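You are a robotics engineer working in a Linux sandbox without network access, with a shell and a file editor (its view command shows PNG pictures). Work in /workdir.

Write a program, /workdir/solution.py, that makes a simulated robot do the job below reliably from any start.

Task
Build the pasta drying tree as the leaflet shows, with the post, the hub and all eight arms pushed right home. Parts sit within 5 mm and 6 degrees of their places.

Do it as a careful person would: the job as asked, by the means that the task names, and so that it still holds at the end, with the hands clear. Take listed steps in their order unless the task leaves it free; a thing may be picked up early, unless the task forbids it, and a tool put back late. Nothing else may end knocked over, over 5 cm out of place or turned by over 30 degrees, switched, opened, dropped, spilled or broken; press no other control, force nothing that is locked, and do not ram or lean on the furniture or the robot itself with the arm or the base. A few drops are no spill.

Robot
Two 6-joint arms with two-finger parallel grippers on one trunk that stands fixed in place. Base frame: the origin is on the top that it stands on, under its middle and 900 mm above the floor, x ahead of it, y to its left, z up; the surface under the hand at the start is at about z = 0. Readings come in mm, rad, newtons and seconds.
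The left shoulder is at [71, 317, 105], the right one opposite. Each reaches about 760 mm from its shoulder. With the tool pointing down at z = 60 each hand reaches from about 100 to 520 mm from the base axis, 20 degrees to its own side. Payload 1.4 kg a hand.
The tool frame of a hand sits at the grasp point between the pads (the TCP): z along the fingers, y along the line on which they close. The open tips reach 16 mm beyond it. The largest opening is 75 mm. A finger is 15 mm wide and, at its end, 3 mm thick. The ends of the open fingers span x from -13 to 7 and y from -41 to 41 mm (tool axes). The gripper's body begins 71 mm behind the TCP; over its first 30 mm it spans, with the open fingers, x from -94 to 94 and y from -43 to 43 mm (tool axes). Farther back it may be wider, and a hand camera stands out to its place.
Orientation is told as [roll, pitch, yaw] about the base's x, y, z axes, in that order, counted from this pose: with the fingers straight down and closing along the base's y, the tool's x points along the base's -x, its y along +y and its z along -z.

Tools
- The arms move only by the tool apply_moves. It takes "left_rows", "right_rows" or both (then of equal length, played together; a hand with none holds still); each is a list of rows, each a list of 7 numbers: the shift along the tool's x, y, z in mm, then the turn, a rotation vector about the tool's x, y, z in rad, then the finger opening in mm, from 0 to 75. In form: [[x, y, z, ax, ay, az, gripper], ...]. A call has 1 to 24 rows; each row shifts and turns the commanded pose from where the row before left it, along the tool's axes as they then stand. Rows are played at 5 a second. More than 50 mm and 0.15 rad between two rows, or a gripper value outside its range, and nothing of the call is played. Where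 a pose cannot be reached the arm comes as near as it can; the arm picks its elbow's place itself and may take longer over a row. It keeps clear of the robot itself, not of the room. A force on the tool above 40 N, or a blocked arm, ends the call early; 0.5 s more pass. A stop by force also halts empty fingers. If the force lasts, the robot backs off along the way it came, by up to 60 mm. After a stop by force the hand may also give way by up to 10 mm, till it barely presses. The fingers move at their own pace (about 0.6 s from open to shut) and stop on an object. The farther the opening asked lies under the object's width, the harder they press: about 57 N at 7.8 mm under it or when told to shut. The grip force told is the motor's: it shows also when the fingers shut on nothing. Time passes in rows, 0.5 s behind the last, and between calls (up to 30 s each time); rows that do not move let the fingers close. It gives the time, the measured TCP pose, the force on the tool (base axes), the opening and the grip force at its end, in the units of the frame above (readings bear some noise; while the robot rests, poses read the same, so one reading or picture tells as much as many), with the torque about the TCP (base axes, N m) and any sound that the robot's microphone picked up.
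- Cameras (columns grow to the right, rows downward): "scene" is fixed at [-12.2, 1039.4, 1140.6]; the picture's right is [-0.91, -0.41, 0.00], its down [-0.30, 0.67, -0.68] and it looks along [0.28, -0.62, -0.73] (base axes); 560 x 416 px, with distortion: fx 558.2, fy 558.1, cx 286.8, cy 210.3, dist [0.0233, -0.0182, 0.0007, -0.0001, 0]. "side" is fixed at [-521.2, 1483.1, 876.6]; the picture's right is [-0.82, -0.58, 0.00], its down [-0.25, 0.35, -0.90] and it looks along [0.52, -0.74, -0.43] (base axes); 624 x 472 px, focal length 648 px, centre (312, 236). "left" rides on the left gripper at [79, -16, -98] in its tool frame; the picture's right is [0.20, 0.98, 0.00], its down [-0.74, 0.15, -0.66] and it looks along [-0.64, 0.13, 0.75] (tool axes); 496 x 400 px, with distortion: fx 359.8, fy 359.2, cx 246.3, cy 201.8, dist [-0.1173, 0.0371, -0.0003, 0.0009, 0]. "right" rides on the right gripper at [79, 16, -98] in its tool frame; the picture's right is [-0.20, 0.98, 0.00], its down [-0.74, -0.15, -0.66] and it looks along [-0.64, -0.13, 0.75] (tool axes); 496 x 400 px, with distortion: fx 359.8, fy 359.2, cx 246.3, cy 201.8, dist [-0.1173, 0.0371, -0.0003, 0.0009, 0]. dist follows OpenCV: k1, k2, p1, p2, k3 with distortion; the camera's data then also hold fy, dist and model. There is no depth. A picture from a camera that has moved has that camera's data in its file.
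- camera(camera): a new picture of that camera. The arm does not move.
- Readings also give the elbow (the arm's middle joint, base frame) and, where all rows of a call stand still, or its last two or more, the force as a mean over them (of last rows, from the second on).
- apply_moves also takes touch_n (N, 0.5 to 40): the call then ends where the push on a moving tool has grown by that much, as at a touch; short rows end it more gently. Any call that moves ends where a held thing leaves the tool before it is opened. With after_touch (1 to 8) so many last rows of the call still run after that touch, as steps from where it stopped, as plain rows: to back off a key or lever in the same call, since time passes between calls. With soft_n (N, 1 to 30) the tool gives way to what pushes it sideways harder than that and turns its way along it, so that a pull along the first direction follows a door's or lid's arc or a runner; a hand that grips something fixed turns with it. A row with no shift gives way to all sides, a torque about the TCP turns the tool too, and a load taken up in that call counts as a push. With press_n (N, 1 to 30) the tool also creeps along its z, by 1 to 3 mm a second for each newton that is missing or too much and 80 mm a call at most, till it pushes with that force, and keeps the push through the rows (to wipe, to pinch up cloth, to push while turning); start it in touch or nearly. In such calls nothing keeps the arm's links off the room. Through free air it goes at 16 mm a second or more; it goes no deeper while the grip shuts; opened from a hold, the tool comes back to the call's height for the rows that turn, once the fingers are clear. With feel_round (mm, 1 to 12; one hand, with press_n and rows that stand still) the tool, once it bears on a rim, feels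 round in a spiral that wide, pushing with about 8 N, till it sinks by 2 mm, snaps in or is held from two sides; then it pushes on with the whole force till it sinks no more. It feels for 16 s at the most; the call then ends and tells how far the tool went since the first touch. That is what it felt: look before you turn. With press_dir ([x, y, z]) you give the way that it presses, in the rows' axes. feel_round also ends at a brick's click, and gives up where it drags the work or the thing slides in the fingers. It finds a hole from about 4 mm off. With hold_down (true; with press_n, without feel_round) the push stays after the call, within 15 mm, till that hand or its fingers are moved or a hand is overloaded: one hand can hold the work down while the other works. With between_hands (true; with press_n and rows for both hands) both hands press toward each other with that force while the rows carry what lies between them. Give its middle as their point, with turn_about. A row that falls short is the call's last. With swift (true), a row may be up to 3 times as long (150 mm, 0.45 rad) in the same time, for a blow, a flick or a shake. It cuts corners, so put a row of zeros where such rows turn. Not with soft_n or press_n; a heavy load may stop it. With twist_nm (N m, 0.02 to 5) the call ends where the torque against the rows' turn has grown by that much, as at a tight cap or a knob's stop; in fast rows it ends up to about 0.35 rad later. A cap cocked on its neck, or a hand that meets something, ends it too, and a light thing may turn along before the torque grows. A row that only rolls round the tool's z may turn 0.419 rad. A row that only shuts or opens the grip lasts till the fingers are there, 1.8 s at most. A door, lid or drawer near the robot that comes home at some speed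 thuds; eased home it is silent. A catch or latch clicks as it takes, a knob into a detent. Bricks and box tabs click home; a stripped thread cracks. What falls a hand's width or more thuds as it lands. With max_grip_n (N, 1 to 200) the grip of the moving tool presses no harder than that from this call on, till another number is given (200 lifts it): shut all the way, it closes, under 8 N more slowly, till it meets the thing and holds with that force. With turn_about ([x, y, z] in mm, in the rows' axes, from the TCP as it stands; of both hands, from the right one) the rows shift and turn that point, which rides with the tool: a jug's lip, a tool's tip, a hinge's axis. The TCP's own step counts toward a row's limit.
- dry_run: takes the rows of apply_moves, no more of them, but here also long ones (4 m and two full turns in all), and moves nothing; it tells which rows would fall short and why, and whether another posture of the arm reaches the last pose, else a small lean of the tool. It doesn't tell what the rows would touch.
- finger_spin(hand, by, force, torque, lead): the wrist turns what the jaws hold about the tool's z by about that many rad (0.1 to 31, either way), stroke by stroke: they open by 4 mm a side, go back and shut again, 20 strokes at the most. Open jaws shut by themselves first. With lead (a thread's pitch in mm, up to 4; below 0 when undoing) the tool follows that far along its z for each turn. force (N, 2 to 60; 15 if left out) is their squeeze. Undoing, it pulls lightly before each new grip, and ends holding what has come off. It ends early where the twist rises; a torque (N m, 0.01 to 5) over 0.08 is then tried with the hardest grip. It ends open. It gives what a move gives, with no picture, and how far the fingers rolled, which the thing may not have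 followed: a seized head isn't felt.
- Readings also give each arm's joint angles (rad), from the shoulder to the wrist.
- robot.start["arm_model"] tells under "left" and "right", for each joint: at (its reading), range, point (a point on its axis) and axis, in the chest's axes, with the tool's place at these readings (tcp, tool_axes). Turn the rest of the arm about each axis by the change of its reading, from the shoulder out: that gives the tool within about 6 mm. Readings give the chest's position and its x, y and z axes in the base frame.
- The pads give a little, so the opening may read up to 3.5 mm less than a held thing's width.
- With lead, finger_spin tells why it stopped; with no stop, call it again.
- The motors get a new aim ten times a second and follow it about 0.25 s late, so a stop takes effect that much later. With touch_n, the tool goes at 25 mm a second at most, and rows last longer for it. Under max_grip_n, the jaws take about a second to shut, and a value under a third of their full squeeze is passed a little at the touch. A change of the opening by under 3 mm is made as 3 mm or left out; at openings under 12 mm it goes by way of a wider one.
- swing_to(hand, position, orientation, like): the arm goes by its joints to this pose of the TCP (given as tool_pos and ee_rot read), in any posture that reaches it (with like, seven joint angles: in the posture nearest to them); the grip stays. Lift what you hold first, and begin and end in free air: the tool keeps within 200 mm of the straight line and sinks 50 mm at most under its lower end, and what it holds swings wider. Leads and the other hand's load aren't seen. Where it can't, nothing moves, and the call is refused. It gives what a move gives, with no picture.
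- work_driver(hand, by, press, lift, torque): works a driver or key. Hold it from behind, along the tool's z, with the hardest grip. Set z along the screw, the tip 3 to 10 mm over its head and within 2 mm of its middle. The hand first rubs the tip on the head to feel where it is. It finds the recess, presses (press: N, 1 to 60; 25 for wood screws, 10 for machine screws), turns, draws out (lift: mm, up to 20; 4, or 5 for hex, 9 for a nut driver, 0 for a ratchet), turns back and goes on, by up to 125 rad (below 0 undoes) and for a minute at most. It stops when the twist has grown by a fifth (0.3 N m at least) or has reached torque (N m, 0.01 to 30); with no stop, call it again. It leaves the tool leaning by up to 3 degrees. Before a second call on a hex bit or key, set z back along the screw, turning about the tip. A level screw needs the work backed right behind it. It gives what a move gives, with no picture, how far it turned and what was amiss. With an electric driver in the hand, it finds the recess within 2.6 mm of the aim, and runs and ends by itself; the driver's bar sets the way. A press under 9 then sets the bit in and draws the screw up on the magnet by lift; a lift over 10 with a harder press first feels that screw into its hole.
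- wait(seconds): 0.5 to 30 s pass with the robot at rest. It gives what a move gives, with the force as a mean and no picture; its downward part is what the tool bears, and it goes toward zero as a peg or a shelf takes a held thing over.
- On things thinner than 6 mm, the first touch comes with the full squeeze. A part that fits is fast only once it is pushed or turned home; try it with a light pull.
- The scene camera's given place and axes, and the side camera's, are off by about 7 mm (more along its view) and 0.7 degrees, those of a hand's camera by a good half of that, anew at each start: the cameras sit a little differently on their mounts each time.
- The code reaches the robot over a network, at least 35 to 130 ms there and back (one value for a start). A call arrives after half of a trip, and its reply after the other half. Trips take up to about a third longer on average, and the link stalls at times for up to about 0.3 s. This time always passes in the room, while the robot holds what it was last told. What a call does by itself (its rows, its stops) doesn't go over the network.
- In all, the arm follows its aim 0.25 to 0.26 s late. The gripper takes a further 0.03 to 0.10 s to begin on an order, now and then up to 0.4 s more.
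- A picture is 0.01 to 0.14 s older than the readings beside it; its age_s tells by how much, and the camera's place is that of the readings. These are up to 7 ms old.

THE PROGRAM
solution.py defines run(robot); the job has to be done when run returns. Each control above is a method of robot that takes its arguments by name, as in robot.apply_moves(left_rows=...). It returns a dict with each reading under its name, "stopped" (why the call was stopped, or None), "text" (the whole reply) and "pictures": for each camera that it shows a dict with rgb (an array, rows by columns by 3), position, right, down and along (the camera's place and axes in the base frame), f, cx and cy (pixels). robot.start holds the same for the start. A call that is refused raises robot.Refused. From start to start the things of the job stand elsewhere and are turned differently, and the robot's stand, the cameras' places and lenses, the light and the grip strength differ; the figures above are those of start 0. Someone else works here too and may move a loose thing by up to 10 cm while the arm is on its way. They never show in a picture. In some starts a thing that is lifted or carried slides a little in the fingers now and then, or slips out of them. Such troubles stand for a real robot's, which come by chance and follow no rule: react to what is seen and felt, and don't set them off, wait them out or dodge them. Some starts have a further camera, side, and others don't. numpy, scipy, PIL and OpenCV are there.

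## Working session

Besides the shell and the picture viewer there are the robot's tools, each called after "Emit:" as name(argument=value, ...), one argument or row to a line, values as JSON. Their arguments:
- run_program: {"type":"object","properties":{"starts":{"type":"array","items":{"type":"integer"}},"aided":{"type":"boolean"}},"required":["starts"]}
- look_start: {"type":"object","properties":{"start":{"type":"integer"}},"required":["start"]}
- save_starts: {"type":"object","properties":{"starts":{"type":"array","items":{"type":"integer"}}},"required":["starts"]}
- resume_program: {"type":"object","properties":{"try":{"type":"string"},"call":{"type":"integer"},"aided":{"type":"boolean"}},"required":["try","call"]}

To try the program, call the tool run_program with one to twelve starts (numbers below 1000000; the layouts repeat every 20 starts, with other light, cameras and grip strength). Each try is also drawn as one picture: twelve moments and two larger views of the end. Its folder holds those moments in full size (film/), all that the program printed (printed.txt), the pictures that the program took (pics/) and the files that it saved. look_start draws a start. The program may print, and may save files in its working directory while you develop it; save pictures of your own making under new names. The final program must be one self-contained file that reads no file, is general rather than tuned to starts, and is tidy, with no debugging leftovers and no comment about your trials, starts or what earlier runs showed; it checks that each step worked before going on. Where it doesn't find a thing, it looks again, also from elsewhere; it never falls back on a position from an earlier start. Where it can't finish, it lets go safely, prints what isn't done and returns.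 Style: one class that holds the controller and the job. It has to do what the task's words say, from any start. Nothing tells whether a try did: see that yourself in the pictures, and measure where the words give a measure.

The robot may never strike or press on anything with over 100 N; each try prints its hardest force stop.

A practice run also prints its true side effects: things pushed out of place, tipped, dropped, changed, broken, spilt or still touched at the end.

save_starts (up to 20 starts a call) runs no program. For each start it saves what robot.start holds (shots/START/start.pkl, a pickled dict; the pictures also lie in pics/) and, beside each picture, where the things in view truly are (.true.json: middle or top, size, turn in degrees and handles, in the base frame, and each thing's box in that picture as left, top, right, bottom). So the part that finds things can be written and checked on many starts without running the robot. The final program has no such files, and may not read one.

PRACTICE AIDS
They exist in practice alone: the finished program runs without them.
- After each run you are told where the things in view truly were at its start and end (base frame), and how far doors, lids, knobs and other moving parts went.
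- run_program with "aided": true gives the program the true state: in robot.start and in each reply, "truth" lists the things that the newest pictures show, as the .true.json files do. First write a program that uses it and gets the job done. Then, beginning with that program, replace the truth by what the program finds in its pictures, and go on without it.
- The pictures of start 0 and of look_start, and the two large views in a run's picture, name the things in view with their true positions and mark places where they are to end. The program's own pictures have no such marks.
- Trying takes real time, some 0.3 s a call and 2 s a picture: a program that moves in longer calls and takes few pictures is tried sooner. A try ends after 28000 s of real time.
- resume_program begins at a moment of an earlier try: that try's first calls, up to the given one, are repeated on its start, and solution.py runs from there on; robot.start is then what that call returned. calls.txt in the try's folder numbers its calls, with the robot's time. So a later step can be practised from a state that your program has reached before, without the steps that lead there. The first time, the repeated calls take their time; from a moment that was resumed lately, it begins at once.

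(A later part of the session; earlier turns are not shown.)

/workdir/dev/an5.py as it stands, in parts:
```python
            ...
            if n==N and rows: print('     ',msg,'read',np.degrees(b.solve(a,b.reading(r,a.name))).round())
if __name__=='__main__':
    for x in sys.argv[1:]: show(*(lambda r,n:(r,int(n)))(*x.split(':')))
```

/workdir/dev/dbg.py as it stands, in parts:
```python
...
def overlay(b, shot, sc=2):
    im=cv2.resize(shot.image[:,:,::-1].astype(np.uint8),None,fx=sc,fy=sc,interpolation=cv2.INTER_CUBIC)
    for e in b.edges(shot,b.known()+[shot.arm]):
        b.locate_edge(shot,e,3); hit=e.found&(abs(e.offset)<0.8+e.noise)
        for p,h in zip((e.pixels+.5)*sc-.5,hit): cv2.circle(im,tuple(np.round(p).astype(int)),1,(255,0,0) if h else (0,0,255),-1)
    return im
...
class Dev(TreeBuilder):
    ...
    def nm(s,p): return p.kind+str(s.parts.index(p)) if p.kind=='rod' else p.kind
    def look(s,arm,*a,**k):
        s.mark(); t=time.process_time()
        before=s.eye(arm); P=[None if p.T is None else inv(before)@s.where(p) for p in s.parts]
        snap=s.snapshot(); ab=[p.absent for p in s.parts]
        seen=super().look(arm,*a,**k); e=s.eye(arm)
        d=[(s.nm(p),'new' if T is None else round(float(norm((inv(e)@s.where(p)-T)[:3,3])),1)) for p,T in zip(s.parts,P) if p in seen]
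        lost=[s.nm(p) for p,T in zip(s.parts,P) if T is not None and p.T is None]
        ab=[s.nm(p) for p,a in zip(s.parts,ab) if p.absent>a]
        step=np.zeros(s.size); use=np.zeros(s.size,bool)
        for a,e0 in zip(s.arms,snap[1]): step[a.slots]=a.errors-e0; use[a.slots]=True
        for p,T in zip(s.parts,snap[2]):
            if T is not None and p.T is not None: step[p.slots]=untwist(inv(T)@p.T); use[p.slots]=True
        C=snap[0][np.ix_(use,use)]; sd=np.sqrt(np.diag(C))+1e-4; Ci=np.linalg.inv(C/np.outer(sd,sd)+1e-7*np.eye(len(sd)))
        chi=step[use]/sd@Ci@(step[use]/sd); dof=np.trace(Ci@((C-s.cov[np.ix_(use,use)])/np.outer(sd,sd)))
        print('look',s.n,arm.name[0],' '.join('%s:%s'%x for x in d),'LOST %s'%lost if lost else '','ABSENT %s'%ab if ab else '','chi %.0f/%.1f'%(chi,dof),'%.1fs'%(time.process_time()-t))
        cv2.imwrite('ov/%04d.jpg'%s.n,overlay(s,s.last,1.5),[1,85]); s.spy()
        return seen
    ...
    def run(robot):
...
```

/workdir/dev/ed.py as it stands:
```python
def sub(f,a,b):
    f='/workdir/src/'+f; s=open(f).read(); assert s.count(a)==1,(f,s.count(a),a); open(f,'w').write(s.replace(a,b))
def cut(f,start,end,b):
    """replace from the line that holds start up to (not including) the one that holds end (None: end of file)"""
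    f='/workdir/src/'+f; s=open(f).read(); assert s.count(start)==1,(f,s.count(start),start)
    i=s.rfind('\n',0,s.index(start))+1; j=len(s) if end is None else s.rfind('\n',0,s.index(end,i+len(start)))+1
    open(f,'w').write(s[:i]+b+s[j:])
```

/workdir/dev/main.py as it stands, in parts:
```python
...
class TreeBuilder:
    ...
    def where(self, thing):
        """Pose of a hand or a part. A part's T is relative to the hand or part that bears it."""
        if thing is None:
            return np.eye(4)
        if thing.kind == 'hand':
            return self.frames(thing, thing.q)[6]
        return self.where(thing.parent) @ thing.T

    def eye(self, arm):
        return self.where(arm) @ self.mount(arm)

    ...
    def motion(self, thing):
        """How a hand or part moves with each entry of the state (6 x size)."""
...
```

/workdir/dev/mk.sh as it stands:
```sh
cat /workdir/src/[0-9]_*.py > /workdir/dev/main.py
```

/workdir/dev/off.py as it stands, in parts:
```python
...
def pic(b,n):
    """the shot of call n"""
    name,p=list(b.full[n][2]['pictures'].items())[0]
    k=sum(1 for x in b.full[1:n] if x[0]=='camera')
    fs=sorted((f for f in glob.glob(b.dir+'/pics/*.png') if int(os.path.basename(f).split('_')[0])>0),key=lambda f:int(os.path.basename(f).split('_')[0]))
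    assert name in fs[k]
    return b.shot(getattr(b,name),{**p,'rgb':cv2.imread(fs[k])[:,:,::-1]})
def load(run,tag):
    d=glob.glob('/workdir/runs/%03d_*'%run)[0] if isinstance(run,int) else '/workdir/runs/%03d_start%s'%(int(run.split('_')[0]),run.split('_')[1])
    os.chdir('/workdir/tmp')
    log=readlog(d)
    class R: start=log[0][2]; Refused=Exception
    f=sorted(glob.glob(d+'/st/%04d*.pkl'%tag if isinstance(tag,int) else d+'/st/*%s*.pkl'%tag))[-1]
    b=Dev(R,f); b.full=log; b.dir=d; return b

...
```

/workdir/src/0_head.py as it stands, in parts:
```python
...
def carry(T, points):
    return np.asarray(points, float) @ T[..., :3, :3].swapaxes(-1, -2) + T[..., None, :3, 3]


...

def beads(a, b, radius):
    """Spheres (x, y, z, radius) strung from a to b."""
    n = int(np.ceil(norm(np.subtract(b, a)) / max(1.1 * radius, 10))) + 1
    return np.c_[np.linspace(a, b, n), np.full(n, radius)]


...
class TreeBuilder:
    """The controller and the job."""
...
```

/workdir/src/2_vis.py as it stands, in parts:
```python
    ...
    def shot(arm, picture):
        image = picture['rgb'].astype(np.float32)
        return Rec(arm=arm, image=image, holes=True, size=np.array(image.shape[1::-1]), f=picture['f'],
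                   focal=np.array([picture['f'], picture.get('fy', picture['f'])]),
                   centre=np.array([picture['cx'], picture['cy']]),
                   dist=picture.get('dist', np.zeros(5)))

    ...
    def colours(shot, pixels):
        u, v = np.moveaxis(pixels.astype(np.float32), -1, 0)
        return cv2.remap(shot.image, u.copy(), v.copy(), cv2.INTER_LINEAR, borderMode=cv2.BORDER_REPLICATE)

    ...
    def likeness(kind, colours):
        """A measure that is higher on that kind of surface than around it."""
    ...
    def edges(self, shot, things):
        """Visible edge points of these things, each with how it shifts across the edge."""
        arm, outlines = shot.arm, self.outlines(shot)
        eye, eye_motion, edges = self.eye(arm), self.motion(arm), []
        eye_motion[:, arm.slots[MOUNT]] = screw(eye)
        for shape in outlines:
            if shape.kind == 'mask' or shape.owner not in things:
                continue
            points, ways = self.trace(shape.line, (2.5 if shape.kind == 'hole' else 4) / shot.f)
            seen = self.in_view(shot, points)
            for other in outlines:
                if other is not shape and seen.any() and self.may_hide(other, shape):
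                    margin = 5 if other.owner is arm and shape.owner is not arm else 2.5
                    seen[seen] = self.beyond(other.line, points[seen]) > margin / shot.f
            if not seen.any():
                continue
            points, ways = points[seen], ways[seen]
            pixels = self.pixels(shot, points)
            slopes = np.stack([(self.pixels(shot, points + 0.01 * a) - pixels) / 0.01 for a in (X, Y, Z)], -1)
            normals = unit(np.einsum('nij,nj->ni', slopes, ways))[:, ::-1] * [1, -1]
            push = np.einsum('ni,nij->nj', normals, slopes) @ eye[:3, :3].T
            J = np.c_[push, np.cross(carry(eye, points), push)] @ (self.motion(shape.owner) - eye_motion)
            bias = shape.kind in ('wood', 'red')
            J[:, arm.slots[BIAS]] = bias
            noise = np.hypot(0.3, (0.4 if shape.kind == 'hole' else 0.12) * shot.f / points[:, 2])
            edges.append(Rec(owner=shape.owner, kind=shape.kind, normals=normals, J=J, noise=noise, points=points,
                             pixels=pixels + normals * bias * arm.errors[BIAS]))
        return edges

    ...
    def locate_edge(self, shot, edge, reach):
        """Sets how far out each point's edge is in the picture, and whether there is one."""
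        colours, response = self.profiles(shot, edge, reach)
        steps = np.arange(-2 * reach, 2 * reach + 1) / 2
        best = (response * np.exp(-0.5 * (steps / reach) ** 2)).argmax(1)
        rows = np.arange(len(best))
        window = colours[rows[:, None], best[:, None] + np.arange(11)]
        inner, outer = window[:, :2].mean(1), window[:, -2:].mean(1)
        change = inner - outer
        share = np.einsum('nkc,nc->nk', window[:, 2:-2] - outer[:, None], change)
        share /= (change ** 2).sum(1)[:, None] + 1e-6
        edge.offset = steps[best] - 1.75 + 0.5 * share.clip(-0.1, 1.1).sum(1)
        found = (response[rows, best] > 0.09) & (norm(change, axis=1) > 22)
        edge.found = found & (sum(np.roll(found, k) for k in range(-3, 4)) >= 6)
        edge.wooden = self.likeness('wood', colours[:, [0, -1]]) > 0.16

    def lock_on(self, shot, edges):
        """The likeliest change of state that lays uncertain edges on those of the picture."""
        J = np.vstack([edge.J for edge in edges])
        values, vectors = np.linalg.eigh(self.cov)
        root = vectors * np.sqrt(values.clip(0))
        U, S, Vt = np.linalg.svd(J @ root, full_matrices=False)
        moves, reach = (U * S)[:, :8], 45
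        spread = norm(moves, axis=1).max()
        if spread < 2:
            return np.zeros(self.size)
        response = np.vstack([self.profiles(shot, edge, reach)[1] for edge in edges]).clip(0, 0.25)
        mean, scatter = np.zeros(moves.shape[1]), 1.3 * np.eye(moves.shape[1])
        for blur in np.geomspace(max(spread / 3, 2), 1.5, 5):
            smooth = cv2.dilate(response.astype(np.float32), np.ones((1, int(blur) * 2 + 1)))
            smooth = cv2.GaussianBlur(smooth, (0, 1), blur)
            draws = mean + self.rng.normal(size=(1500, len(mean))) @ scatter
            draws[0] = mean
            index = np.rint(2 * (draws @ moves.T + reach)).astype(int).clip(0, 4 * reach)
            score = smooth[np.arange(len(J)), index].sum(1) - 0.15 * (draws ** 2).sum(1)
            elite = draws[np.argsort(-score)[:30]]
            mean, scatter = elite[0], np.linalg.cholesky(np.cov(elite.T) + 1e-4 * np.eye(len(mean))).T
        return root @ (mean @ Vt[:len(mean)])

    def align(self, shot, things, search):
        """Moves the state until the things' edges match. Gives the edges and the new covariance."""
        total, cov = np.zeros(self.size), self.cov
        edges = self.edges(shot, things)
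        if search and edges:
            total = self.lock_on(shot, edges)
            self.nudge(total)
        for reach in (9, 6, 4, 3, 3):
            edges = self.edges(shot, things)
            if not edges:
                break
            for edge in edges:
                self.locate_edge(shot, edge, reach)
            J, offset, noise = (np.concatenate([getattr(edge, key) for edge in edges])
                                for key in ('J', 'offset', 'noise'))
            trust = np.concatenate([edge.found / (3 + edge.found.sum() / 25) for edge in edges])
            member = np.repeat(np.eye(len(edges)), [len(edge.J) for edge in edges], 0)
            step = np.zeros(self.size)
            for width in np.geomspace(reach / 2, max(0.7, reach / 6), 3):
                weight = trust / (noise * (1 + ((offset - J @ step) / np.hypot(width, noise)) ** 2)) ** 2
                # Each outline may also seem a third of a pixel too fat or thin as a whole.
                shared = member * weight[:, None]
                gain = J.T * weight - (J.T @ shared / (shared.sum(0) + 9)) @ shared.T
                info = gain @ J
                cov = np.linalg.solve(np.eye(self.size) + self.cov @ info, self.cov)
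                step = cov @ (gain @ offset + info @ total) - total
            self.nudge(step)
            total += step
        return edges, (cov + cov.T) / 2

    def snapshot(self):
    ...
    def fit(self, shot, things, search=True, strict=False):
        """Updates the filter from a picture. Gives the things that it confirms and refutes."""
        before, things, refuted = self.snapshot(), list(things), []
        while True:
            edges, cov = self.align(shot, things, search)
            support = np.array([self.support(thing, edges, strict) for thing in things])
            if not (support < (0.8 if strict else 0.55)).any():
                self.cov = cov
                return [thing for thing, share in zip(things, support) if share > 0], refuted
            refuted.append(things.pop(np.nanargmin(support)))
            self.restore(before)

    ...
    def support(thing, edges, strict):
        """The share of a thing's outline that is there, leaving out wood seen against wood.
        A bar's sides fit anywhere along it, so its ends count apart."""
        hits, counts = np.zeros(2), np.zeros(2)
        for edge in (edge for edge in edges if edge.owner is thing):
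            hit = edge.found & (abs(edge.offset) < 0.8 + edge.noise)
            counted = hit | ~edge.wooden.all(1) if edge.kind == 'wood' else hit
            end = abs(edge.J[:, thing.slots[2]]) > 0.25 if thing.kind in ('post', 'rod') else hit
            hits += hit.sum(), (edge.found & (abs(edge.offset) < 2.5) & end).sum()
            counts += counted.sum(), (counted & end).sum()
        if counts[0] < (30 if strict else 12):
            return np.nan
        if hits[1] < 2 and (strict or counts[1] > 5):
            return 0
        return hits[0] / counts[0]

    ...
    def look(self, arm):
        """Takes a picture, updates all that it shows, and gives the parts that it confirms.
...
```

View /workdir/tmp/m.png

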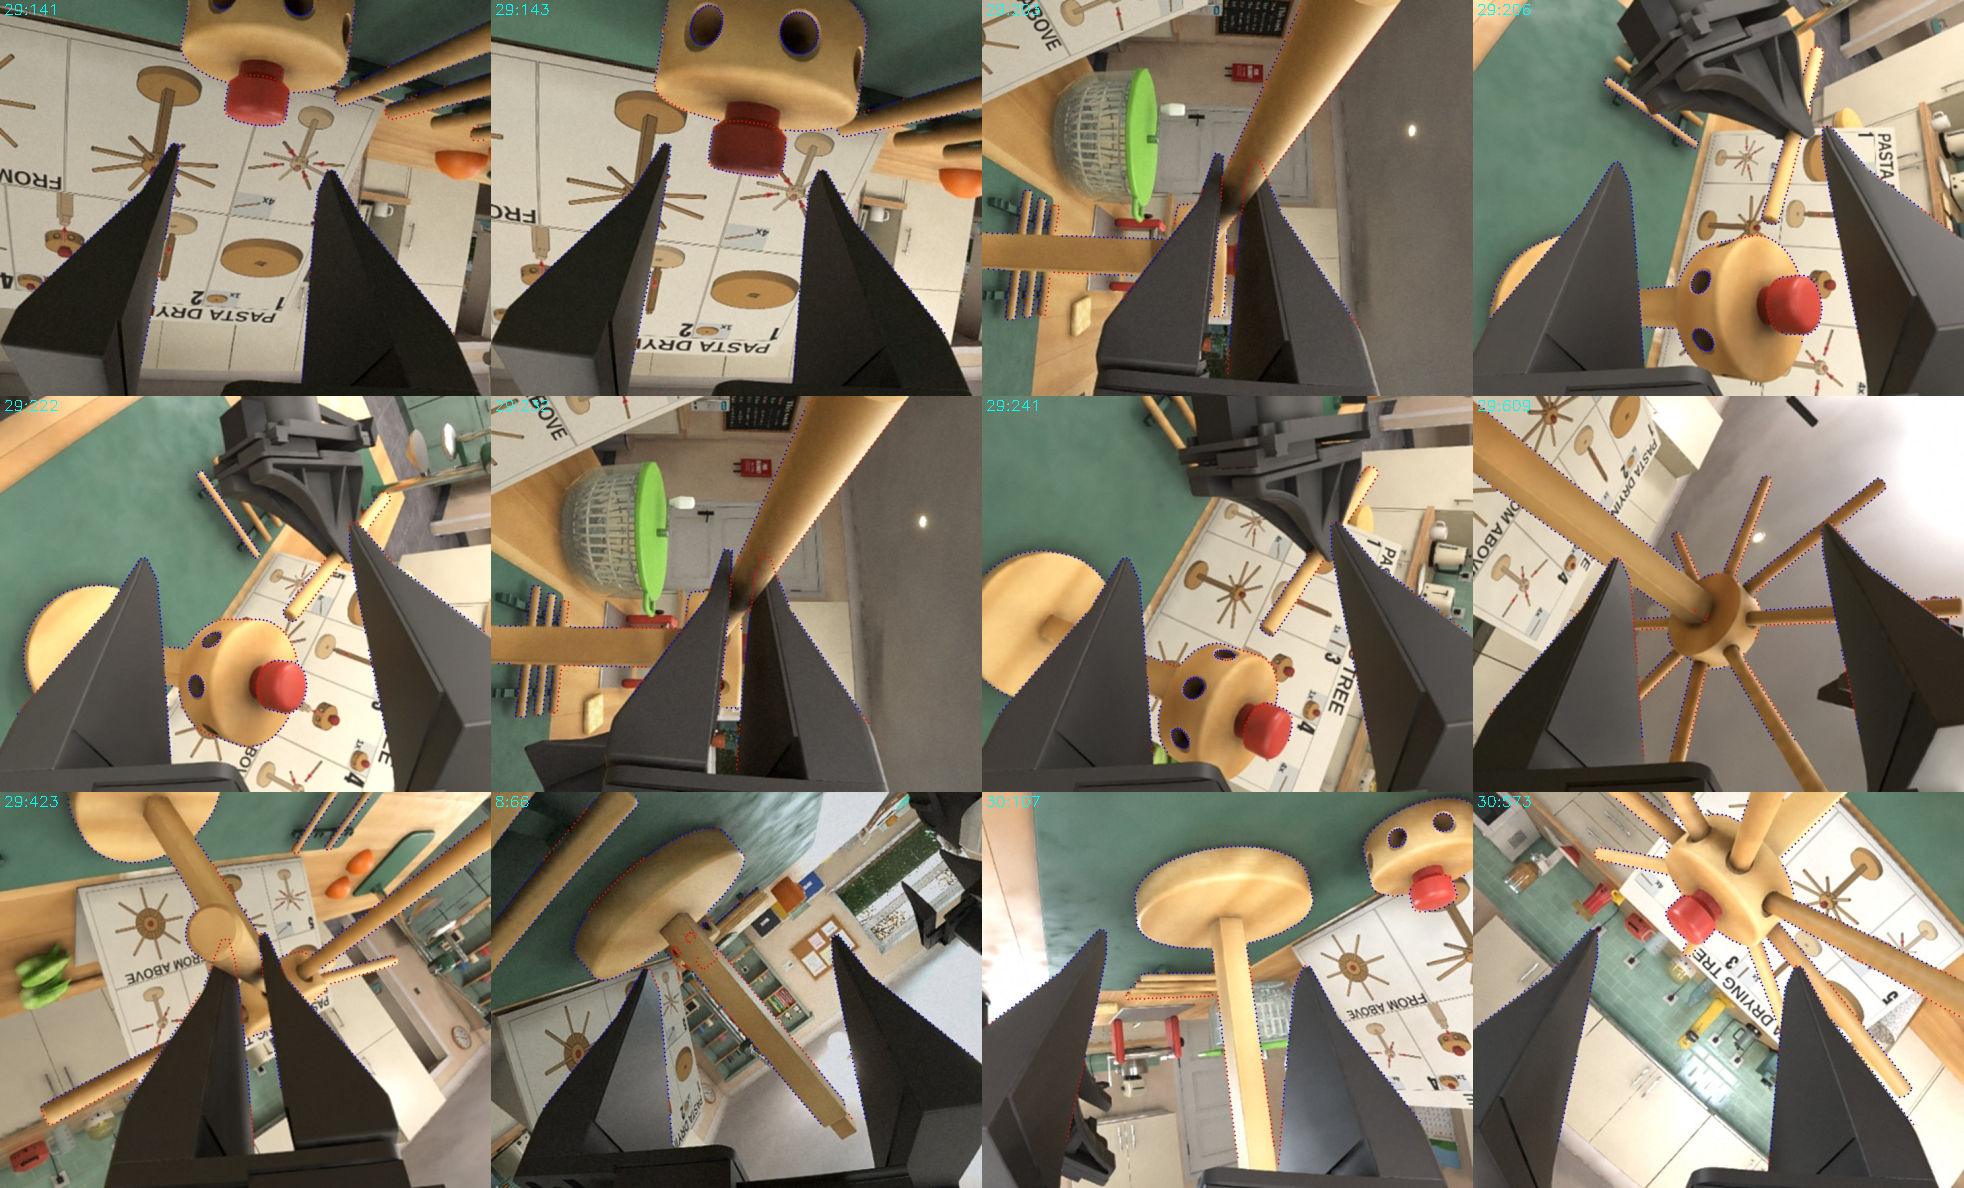

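```bash
cd /workdir; rm -rf src_old3; cp -r src src_old3; cat dev/ed.py; cat > dev/e1.py <<'E'
from ed import *
V='/workdir/src/2_vis.py'
sub(V,"""            push = np.einsum('ni,nij->nj', normals, slopes) @ eye[:3, :3].T
            J = np.c_[push, np.cross(carry(eye, points), push)] @ (self.motion(shape.owner) - eye_motion)
            bias = shape.kind in ('wood', 'red')
""","""            push, levers = slopes @ eye[:3, :3].T, carry(eye, points)[:, None]
            flow = np.dstack([push, np.cross(levers, push)]) @ (self.motion(shape.owner) - eye_motion)
            J, bias = np.einsum('ni,nij->nj', normals, flow), shape.kind in ('wood', 'red')
""")
sub(V,"""normals=normals, J=J, noise=noise, points=points,
                             pixels=""","""normals=normals, flow=flow, J=J,
                             noise=noise, pixels=""")
sub(V,'''"""Visible edge points of these things, each with how it shifts across the edge."""''','''"""Visible edge points of these things, each with how the state shifts it in the picture
        (flow) and across its edge (J)."""''')
cut(V,"    def lock_on(","    def align(",'''    def lock_on(self, shot, edges):
        """The likeliest change of state that lays uncertain edges on those of the picture.
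        It is sought by random draws, on the picture blurred less and less."""
        J, flow, pixels, normals = gather(edges, 'J', 'flow', 'pixels', 'normals')
        values, vectors = np.linalg.eigh(self.cov)
        root = vectors * np.sqrt(values.clip(0))
        ways = root @ np.linalg.svd(J @ root, full_matrices=False)[2][:8].T
        spread, mean, scatter = norm(J @ ways, axis=1).max(), np.zeros(ways.shape[1]), 1.4
        if spread < 2:
            return np.zeros(self.size)
        kinds, layer = np.unique([edge.kind for edge in edges for _ in edge.J], return_inverse=True)
        few = slice(None, None, 1 + len(J) // 400)
        moves, pixels, normals, layer = (a[few] for a in (flow @ ways, pixels, normals, layer))
        likes = [self.likeness(kind, shot.image) for kind in kinds]
        for blur in np.geomspace(max(spread / 2.5, 1.5), 1.2, int(3 + np.log2(spread))):
            down, right = np.gradient([cv2.GaussianBlur(like, (0, 0), blur) for like in likes], axis=(1, 2))
            draws = mean + np.dot(self.rng.normal(size=(1500, len(mean))), scatter)
            draws[0] = mean
            u, v = np.rint(pixels + np.tensordot(draws, moves, (1, 2))).clip(0, shot.size - 1).astype(int).T
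            at = layer[:, None], v, u
            response = -2.5 * blur * (right[at] * normals[:, :1] + down[at] * normals[:, 1:])
            score = few.step * response.clip(0, 0.25).sum(0) - 0.15 * (draws ** 2).sum(1)
            elite = draws[np.argsort(-score)[:30]]
            mean, scatter = elite[0], np.linalg.cholesky(np.cov(elite.T) + 1e-4 * np.eye(len(mean))).T
        return ways @ mean

''')
sub(V,'''Gives the edges and the new covariance."""
        total, cov = np.zeros(self.size), self.cov''','''Gives the edges, the new covariance
        and the surprise: the square of how many spreads the state had to move."""
        total, cov, surprise = np.zeros(self.size), self.cov, 0''')
sub(V,"""            J, offset, noise = (np.concatenate([getattr(edge, key) for edge in edges])
                                for key in ('J', 'offset', 'noise'))
""","""            J, offset, noise = gather(edges, 'J', 'offset', 'noise')
""")
sub(V,"""            total += step
        return edges, (cov + cov.T) / 2""","""            total += step
            surprise = total @ gain @ (offset - J @ step)
        return edges, (cov + cov.T) / 2, surprise""")
sub(V,"edges, cov = self.align(shot, things, search)","edges, cov, shot.surprise = self.align(shot, things, search)")
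sub(V,"""        edge.wooden = self.likeness('wood', colours[:, [0, -1]]) > 0.16
""","""        middle = colours[:, 2 * reach + 1:2 * reach + 10]
        edge.vague = ((self.likeness('wood', colours[:, [0, -1]]) > 0.16).all(1)
                      | (norm(middle[:, 4:] - middle[:, :-4], axis=-1).max(1) > 22) & ~edge.found)
""")
sub(V,"counted = hit | ~edge.wooden.all(1) if","counted = hit | ~edge.vague if")
sub(V,"that is there, leaving out wood seen against wood.","that is there, leaving out where the picture is vague.")
H='/workdir/src/0_head.py'
sub(H,"def beads(a, b, radius):",'''def gather(records, *keys):
    return [np.concatenate([getattr(record, key) for record in records]) for key in keys]


def beads(a, b, radius):''')
E
cd dev; python e1.py; sh mk.sh; cat > rep.py <<'E'
from off import *
def replay(run,n,show=False):
    b=load(run,n-1); s=pic(b,n); b.snap=lambda arm:s; log=[]
    f=b.fit
    def fit(shot,things,**k):
        r=f(shot,things,**k); log.append('%.0f'%shot.surprise+('-'+','.join(b.nm(p) for p in r[1]) if r[1] else '')); return r
    b.fit=fit; b.discover=lambda shot:None
    P=[None if p.T is None else inv(b.eye(s.arm))@b.where(p) for p in b.parts]; ab=[p.absent for p in b.parts]
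    t=time.process_time(); seen=TreeBuilder.look(b,s.arm); e=b.eye(s.arm)
    d=' '.join('%s:%.1f'%(b.nm(p),norm((inv(e)@b.where(p)-T)[:3,3])) for p,T in zip(b.parts,P) if p in seen)
    bad=[b.nm(p) for p,T,a in zip(b.parts,P,ab) if T is not None and (p.T is None or p.absent>a)]
    print(run,n,d,'ABSENT %s'%bad if bad else '','| fits',' '.join(log),'%.1fs'%(time.process_time()-t),flush=True)
    if show:
        im=overlay(b,s,1); cv2.putText(im,f'{run}:{n}',(3,14),0,.5,(255,255,0)); return im
def looks(run):
    d='/workdir/runs/%03d_start%s'%(int(run.split('_')[0]),run.split('_')[1])
    return [int(l.split()[1]) for l in open(d+'/out.txt') if l.startswith('look ')]
if __name__=='__main__':
    ims=[]
    for x in sys.argv[1:]:
        r,ns=x.split(':')
        if ns=='all':
            for n in looks(r): replay(r,n)
        else: ims+=[replay(r,int(n),True) for n in ns.split(',')]
    if ims:
        ims+=[ims[0]*0]*(-len(ims)%4); cv2.imwrite('/workdir/tmp/m.png',np.vstack([np.hstack(ims[k:k+4]) for k in range(0,len(ims),4)]))
E
python rep.py 29_25:14 29_29:141,203,232,609,423,58 29_8:66 29_30:107,573 29_22:41,99
```

```text
def sub(f,a,b):
    f='/workdir/src/'+f; s=open(f).read(); assert s.count(a)==1,(f,s.count(a),a); open(f,'w').write(s.replace(a,b))
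def cut(f,start,end,b):
    """replace from the line that holds start up to (not including) the one that holds end (None: end of file)"""
    f='/workdir/src/'+f; s=open(f).read(); assert s.count(start)==1,(f,s.count(start),start)
    i=s.rfind('\n',0,s.index(start))+1; j=len(s) if end is None else s.rfind('\n',0,s.index(end,i+len(start)))+1
    open(f,'w').write(s[:i]+b+s[j:])Traceback (most recent call last):
  File "/workdir/dev/e1.py", line 3, in <module>
    sub(V,"""            push = np.einsum('ni,nij->nj', normals, slopes) @ eye[:3, :3].T
    ~~~^^^^^^^^^^^^^^^^^^^^^^^^^^^^^^^^^^^^^^^^^^^^^^^^^^^^^^^^^^^^^^^^^^^^^^^^^^^^^^^^^
                J = np.c_[push, np.cross(carry(eye, points), push)] @ (self.motion(shape.owner) - eye_motion)
                ^^^^^^^^^^^^^^^^^^^^^^^^^^^^^^^^^^^^^^^^^^^^^^^^^^^^^^^^^^^^^^^^^^^^^^^^^^^^^^^^^^^^^^^^^^^^^
    ...<3 lines>...
                J, bias = np.einsum('ni,nij->nj', normals, flow), shape.kind in ('wood', 'red')
                ^^^^^^^^^^^^^^^^^^^^^^^^^^^^^^^^^^^^^^^^^^^^^^^^^^^^^^^^^^^^^^^^^^^^^^^^^^^^^^^
    """)
    ^^^^
  File "/workdir/dev/ed.py", line 2, in sub
    f='/workdir/src/'+f; s=open(f).read(); assert s.count(a)==1,(f,s.count(a),a); open(f,'w').write(s.replace(a,b))
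                           ~~~~^^^
FileNotFoundError: [Errno 2] No such file or directory: '/workdir/src//workdir/src/2_vis.py'
Traceback (most recent call last):
  File "/workdir/dev/rep.py", line 24, in <module>
    else: ims+=[replay(r,int(n),True) for n in ns.split(',')]
                ~~~~~~^^^^^^^^^^^^^^^
  File "/workdir/dev/rep.py", line 9, in replay
    t=time.process_time(); seen=TreeBuilder.look(b,s.arm); e=b.eye(s.arm)
                                ~~~~~~~~~~~~~~~~^^^^^^^^^
  File "/workdir/dev/main.py", line 783, in look
    seen, refuted = self.fit(shot, self.known())
                    ~~~~~~~~^^^^^^^^^^^^^^^^^^^^
  File "/workdir/dev/rep.py", line 6, in fit
    r=f(shot,things,**k); log.append('%.0f'%shot.surprise+('-'+','.join(b.nm(p) for p in r[1]) if r[1] else '')); return r
                                            ^^^^^^^^^^^^^
AttributeError: 'Rec' object has no attribute 'surprise'
```

View /workdir/tmp/m.png

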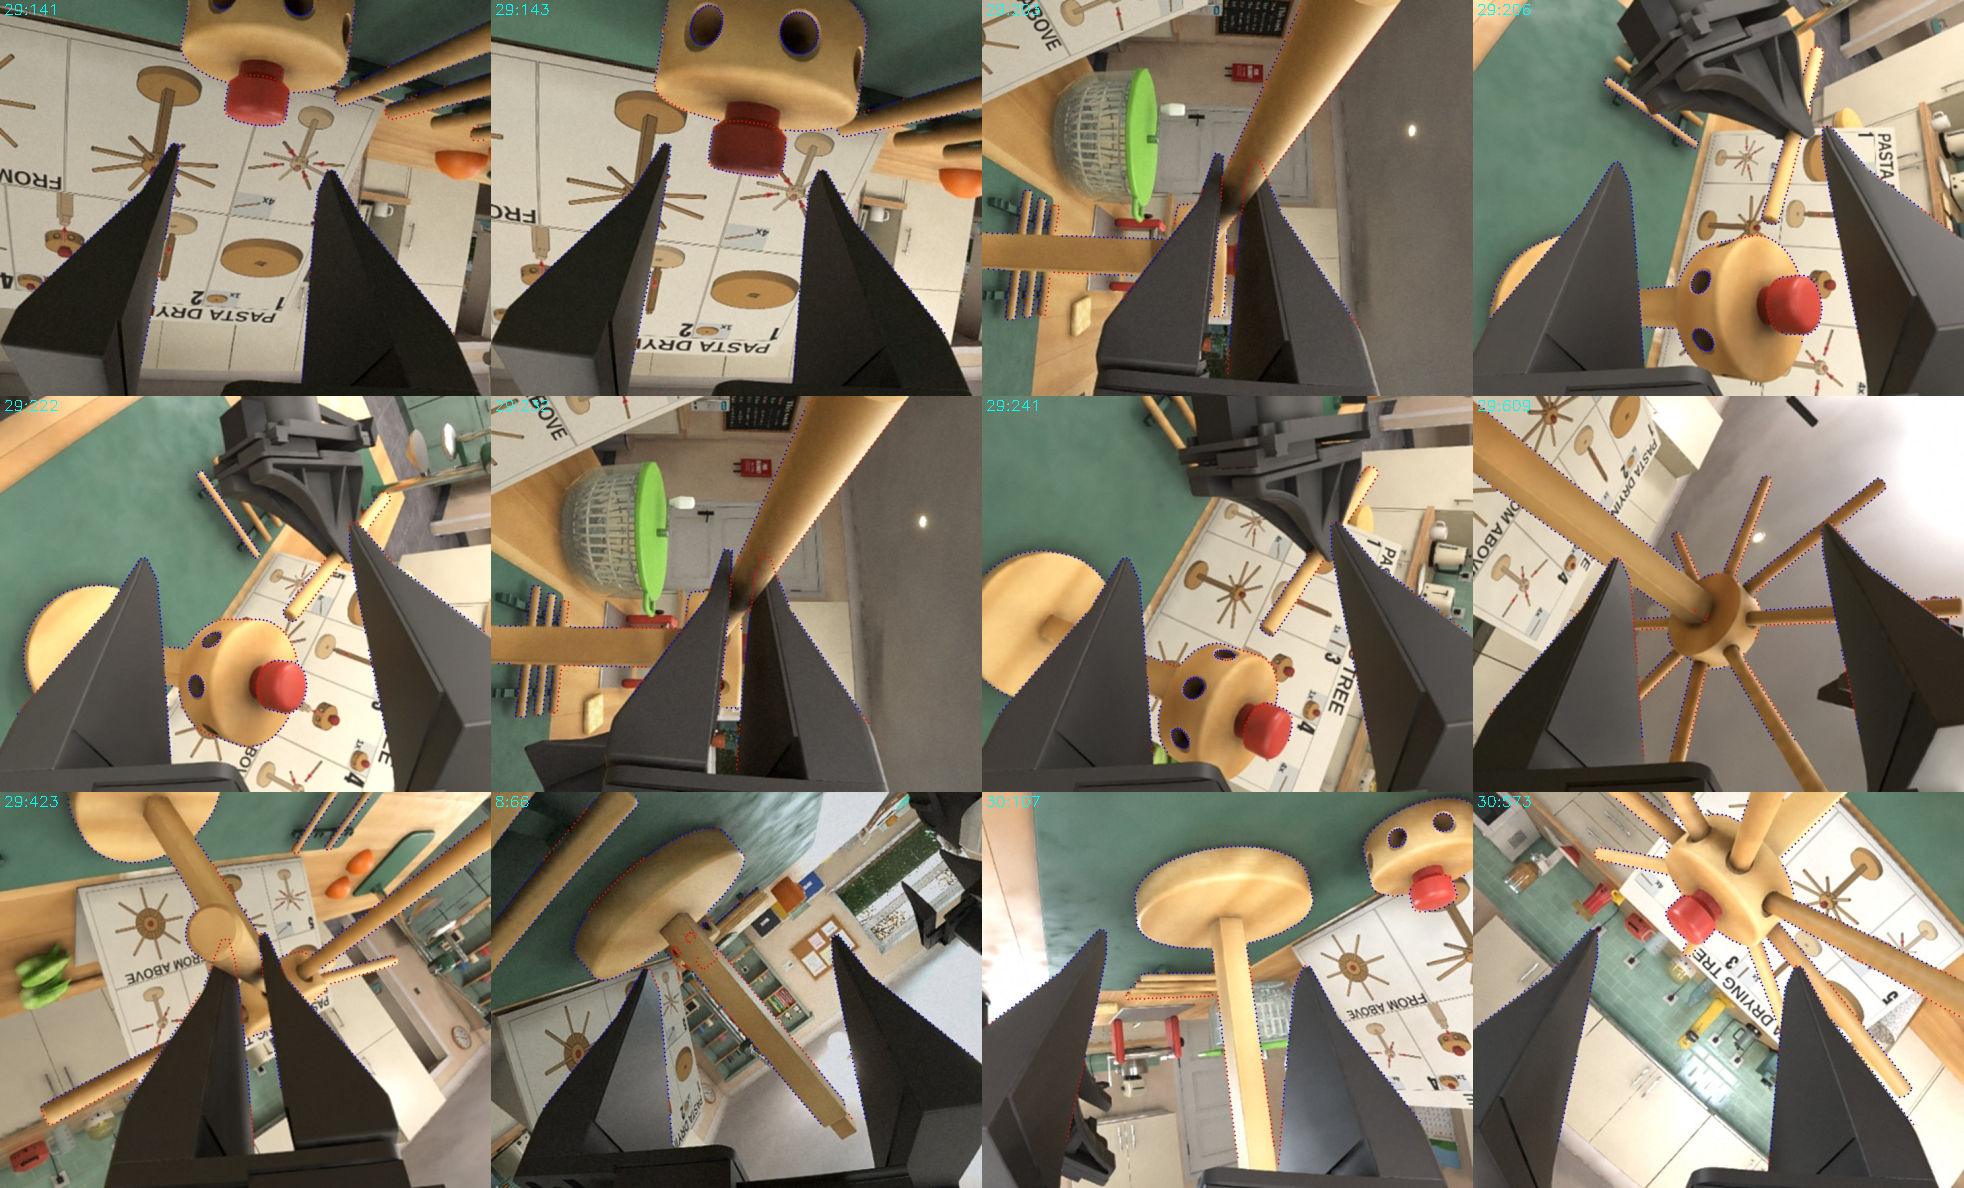

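```bash
cd /workdir/dev; sed -i "s#'/workdir/src/2_vis.py'#'2_vis.py'#; s#'/workdir/src/0_head.py'#'0_head.py'#" e1.py; python e1.py && sh mk.sh && python rep.py 29_25:14 29_29:141,203,232,609,423,58 29_8:66 29_30:107,573 29_22:41,99
```

```text
29_25 14 foot:44.8 post:42.4 hub:63.5 rod5:71.3 rod6:67.4  | fits 9 2.0s
29_29 141 hub:1.6 rod3:1.8 rod4:1.9 ABSENT ['rod5'] | fits 3-rod5 0-rod5 3.2s
29_29 203 post:1.6 hub:1.3 rod6:0.1 rod7:2.2 rod8:2.4 rod9:2.5  | fits 7 1.5s
29_29 232 post:0.2 hub:0.1 rod6:0.0 rod7:0.4 rod8:0.4 rod9:0.5  | fits 1 1.4s
29_29 609 post:0.7 hub:0.8 rod4:0.6 ABSENT ['rod3', 'rod5', 'rod6', 'rod7', 'rod8', 'rod9'] | fits 1-rod9,rod3,rod8,rod5,rod6,rod7 0-rod9,rod5,rod3,rod8,rod6,rod7 0-rod8,rod7,rod9,rod6,rod5,rod3 1-rod9,rod7,rod6,rod8,rod5,rod3 45.2s
29_29 423 foot:1.2 post:1.3 rod3:1.2 rod4:2.2 rod5:2.0 rod6:1.4 rod7:1.4 rod8:0.0  | fits 6 1.8s
29_29 58 foot:37.9 post:1.3 hub:2.8  | fits 4-foot 37 3.8s
29_8 66 foot:7.8 post:8.2 rod3:9.5 rod7:1.0 rod8:0.9  | fits 6-rod3 4 3.5s
29_30 107 foot:0.7 post:0.4 hub:0.6 rod7:0.5  | fits 4 1.2s
29_30 573 hub:1.0 rod4:0.9 rod5:3.3 rod6:1.8 rod7:0.7 rod8:1.0 rod9:1.2 ABSENT ['post'] | fits 6-rod6,post 11-post 1-post 11.2s
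29_22 41 foot:2.0 post:3.5 hub:2.6 rod6:4.5  | fits 17-rod6 1 4.3s
29_22 99 post:1.6 hub:2.0  | fits 7 1.6s
```

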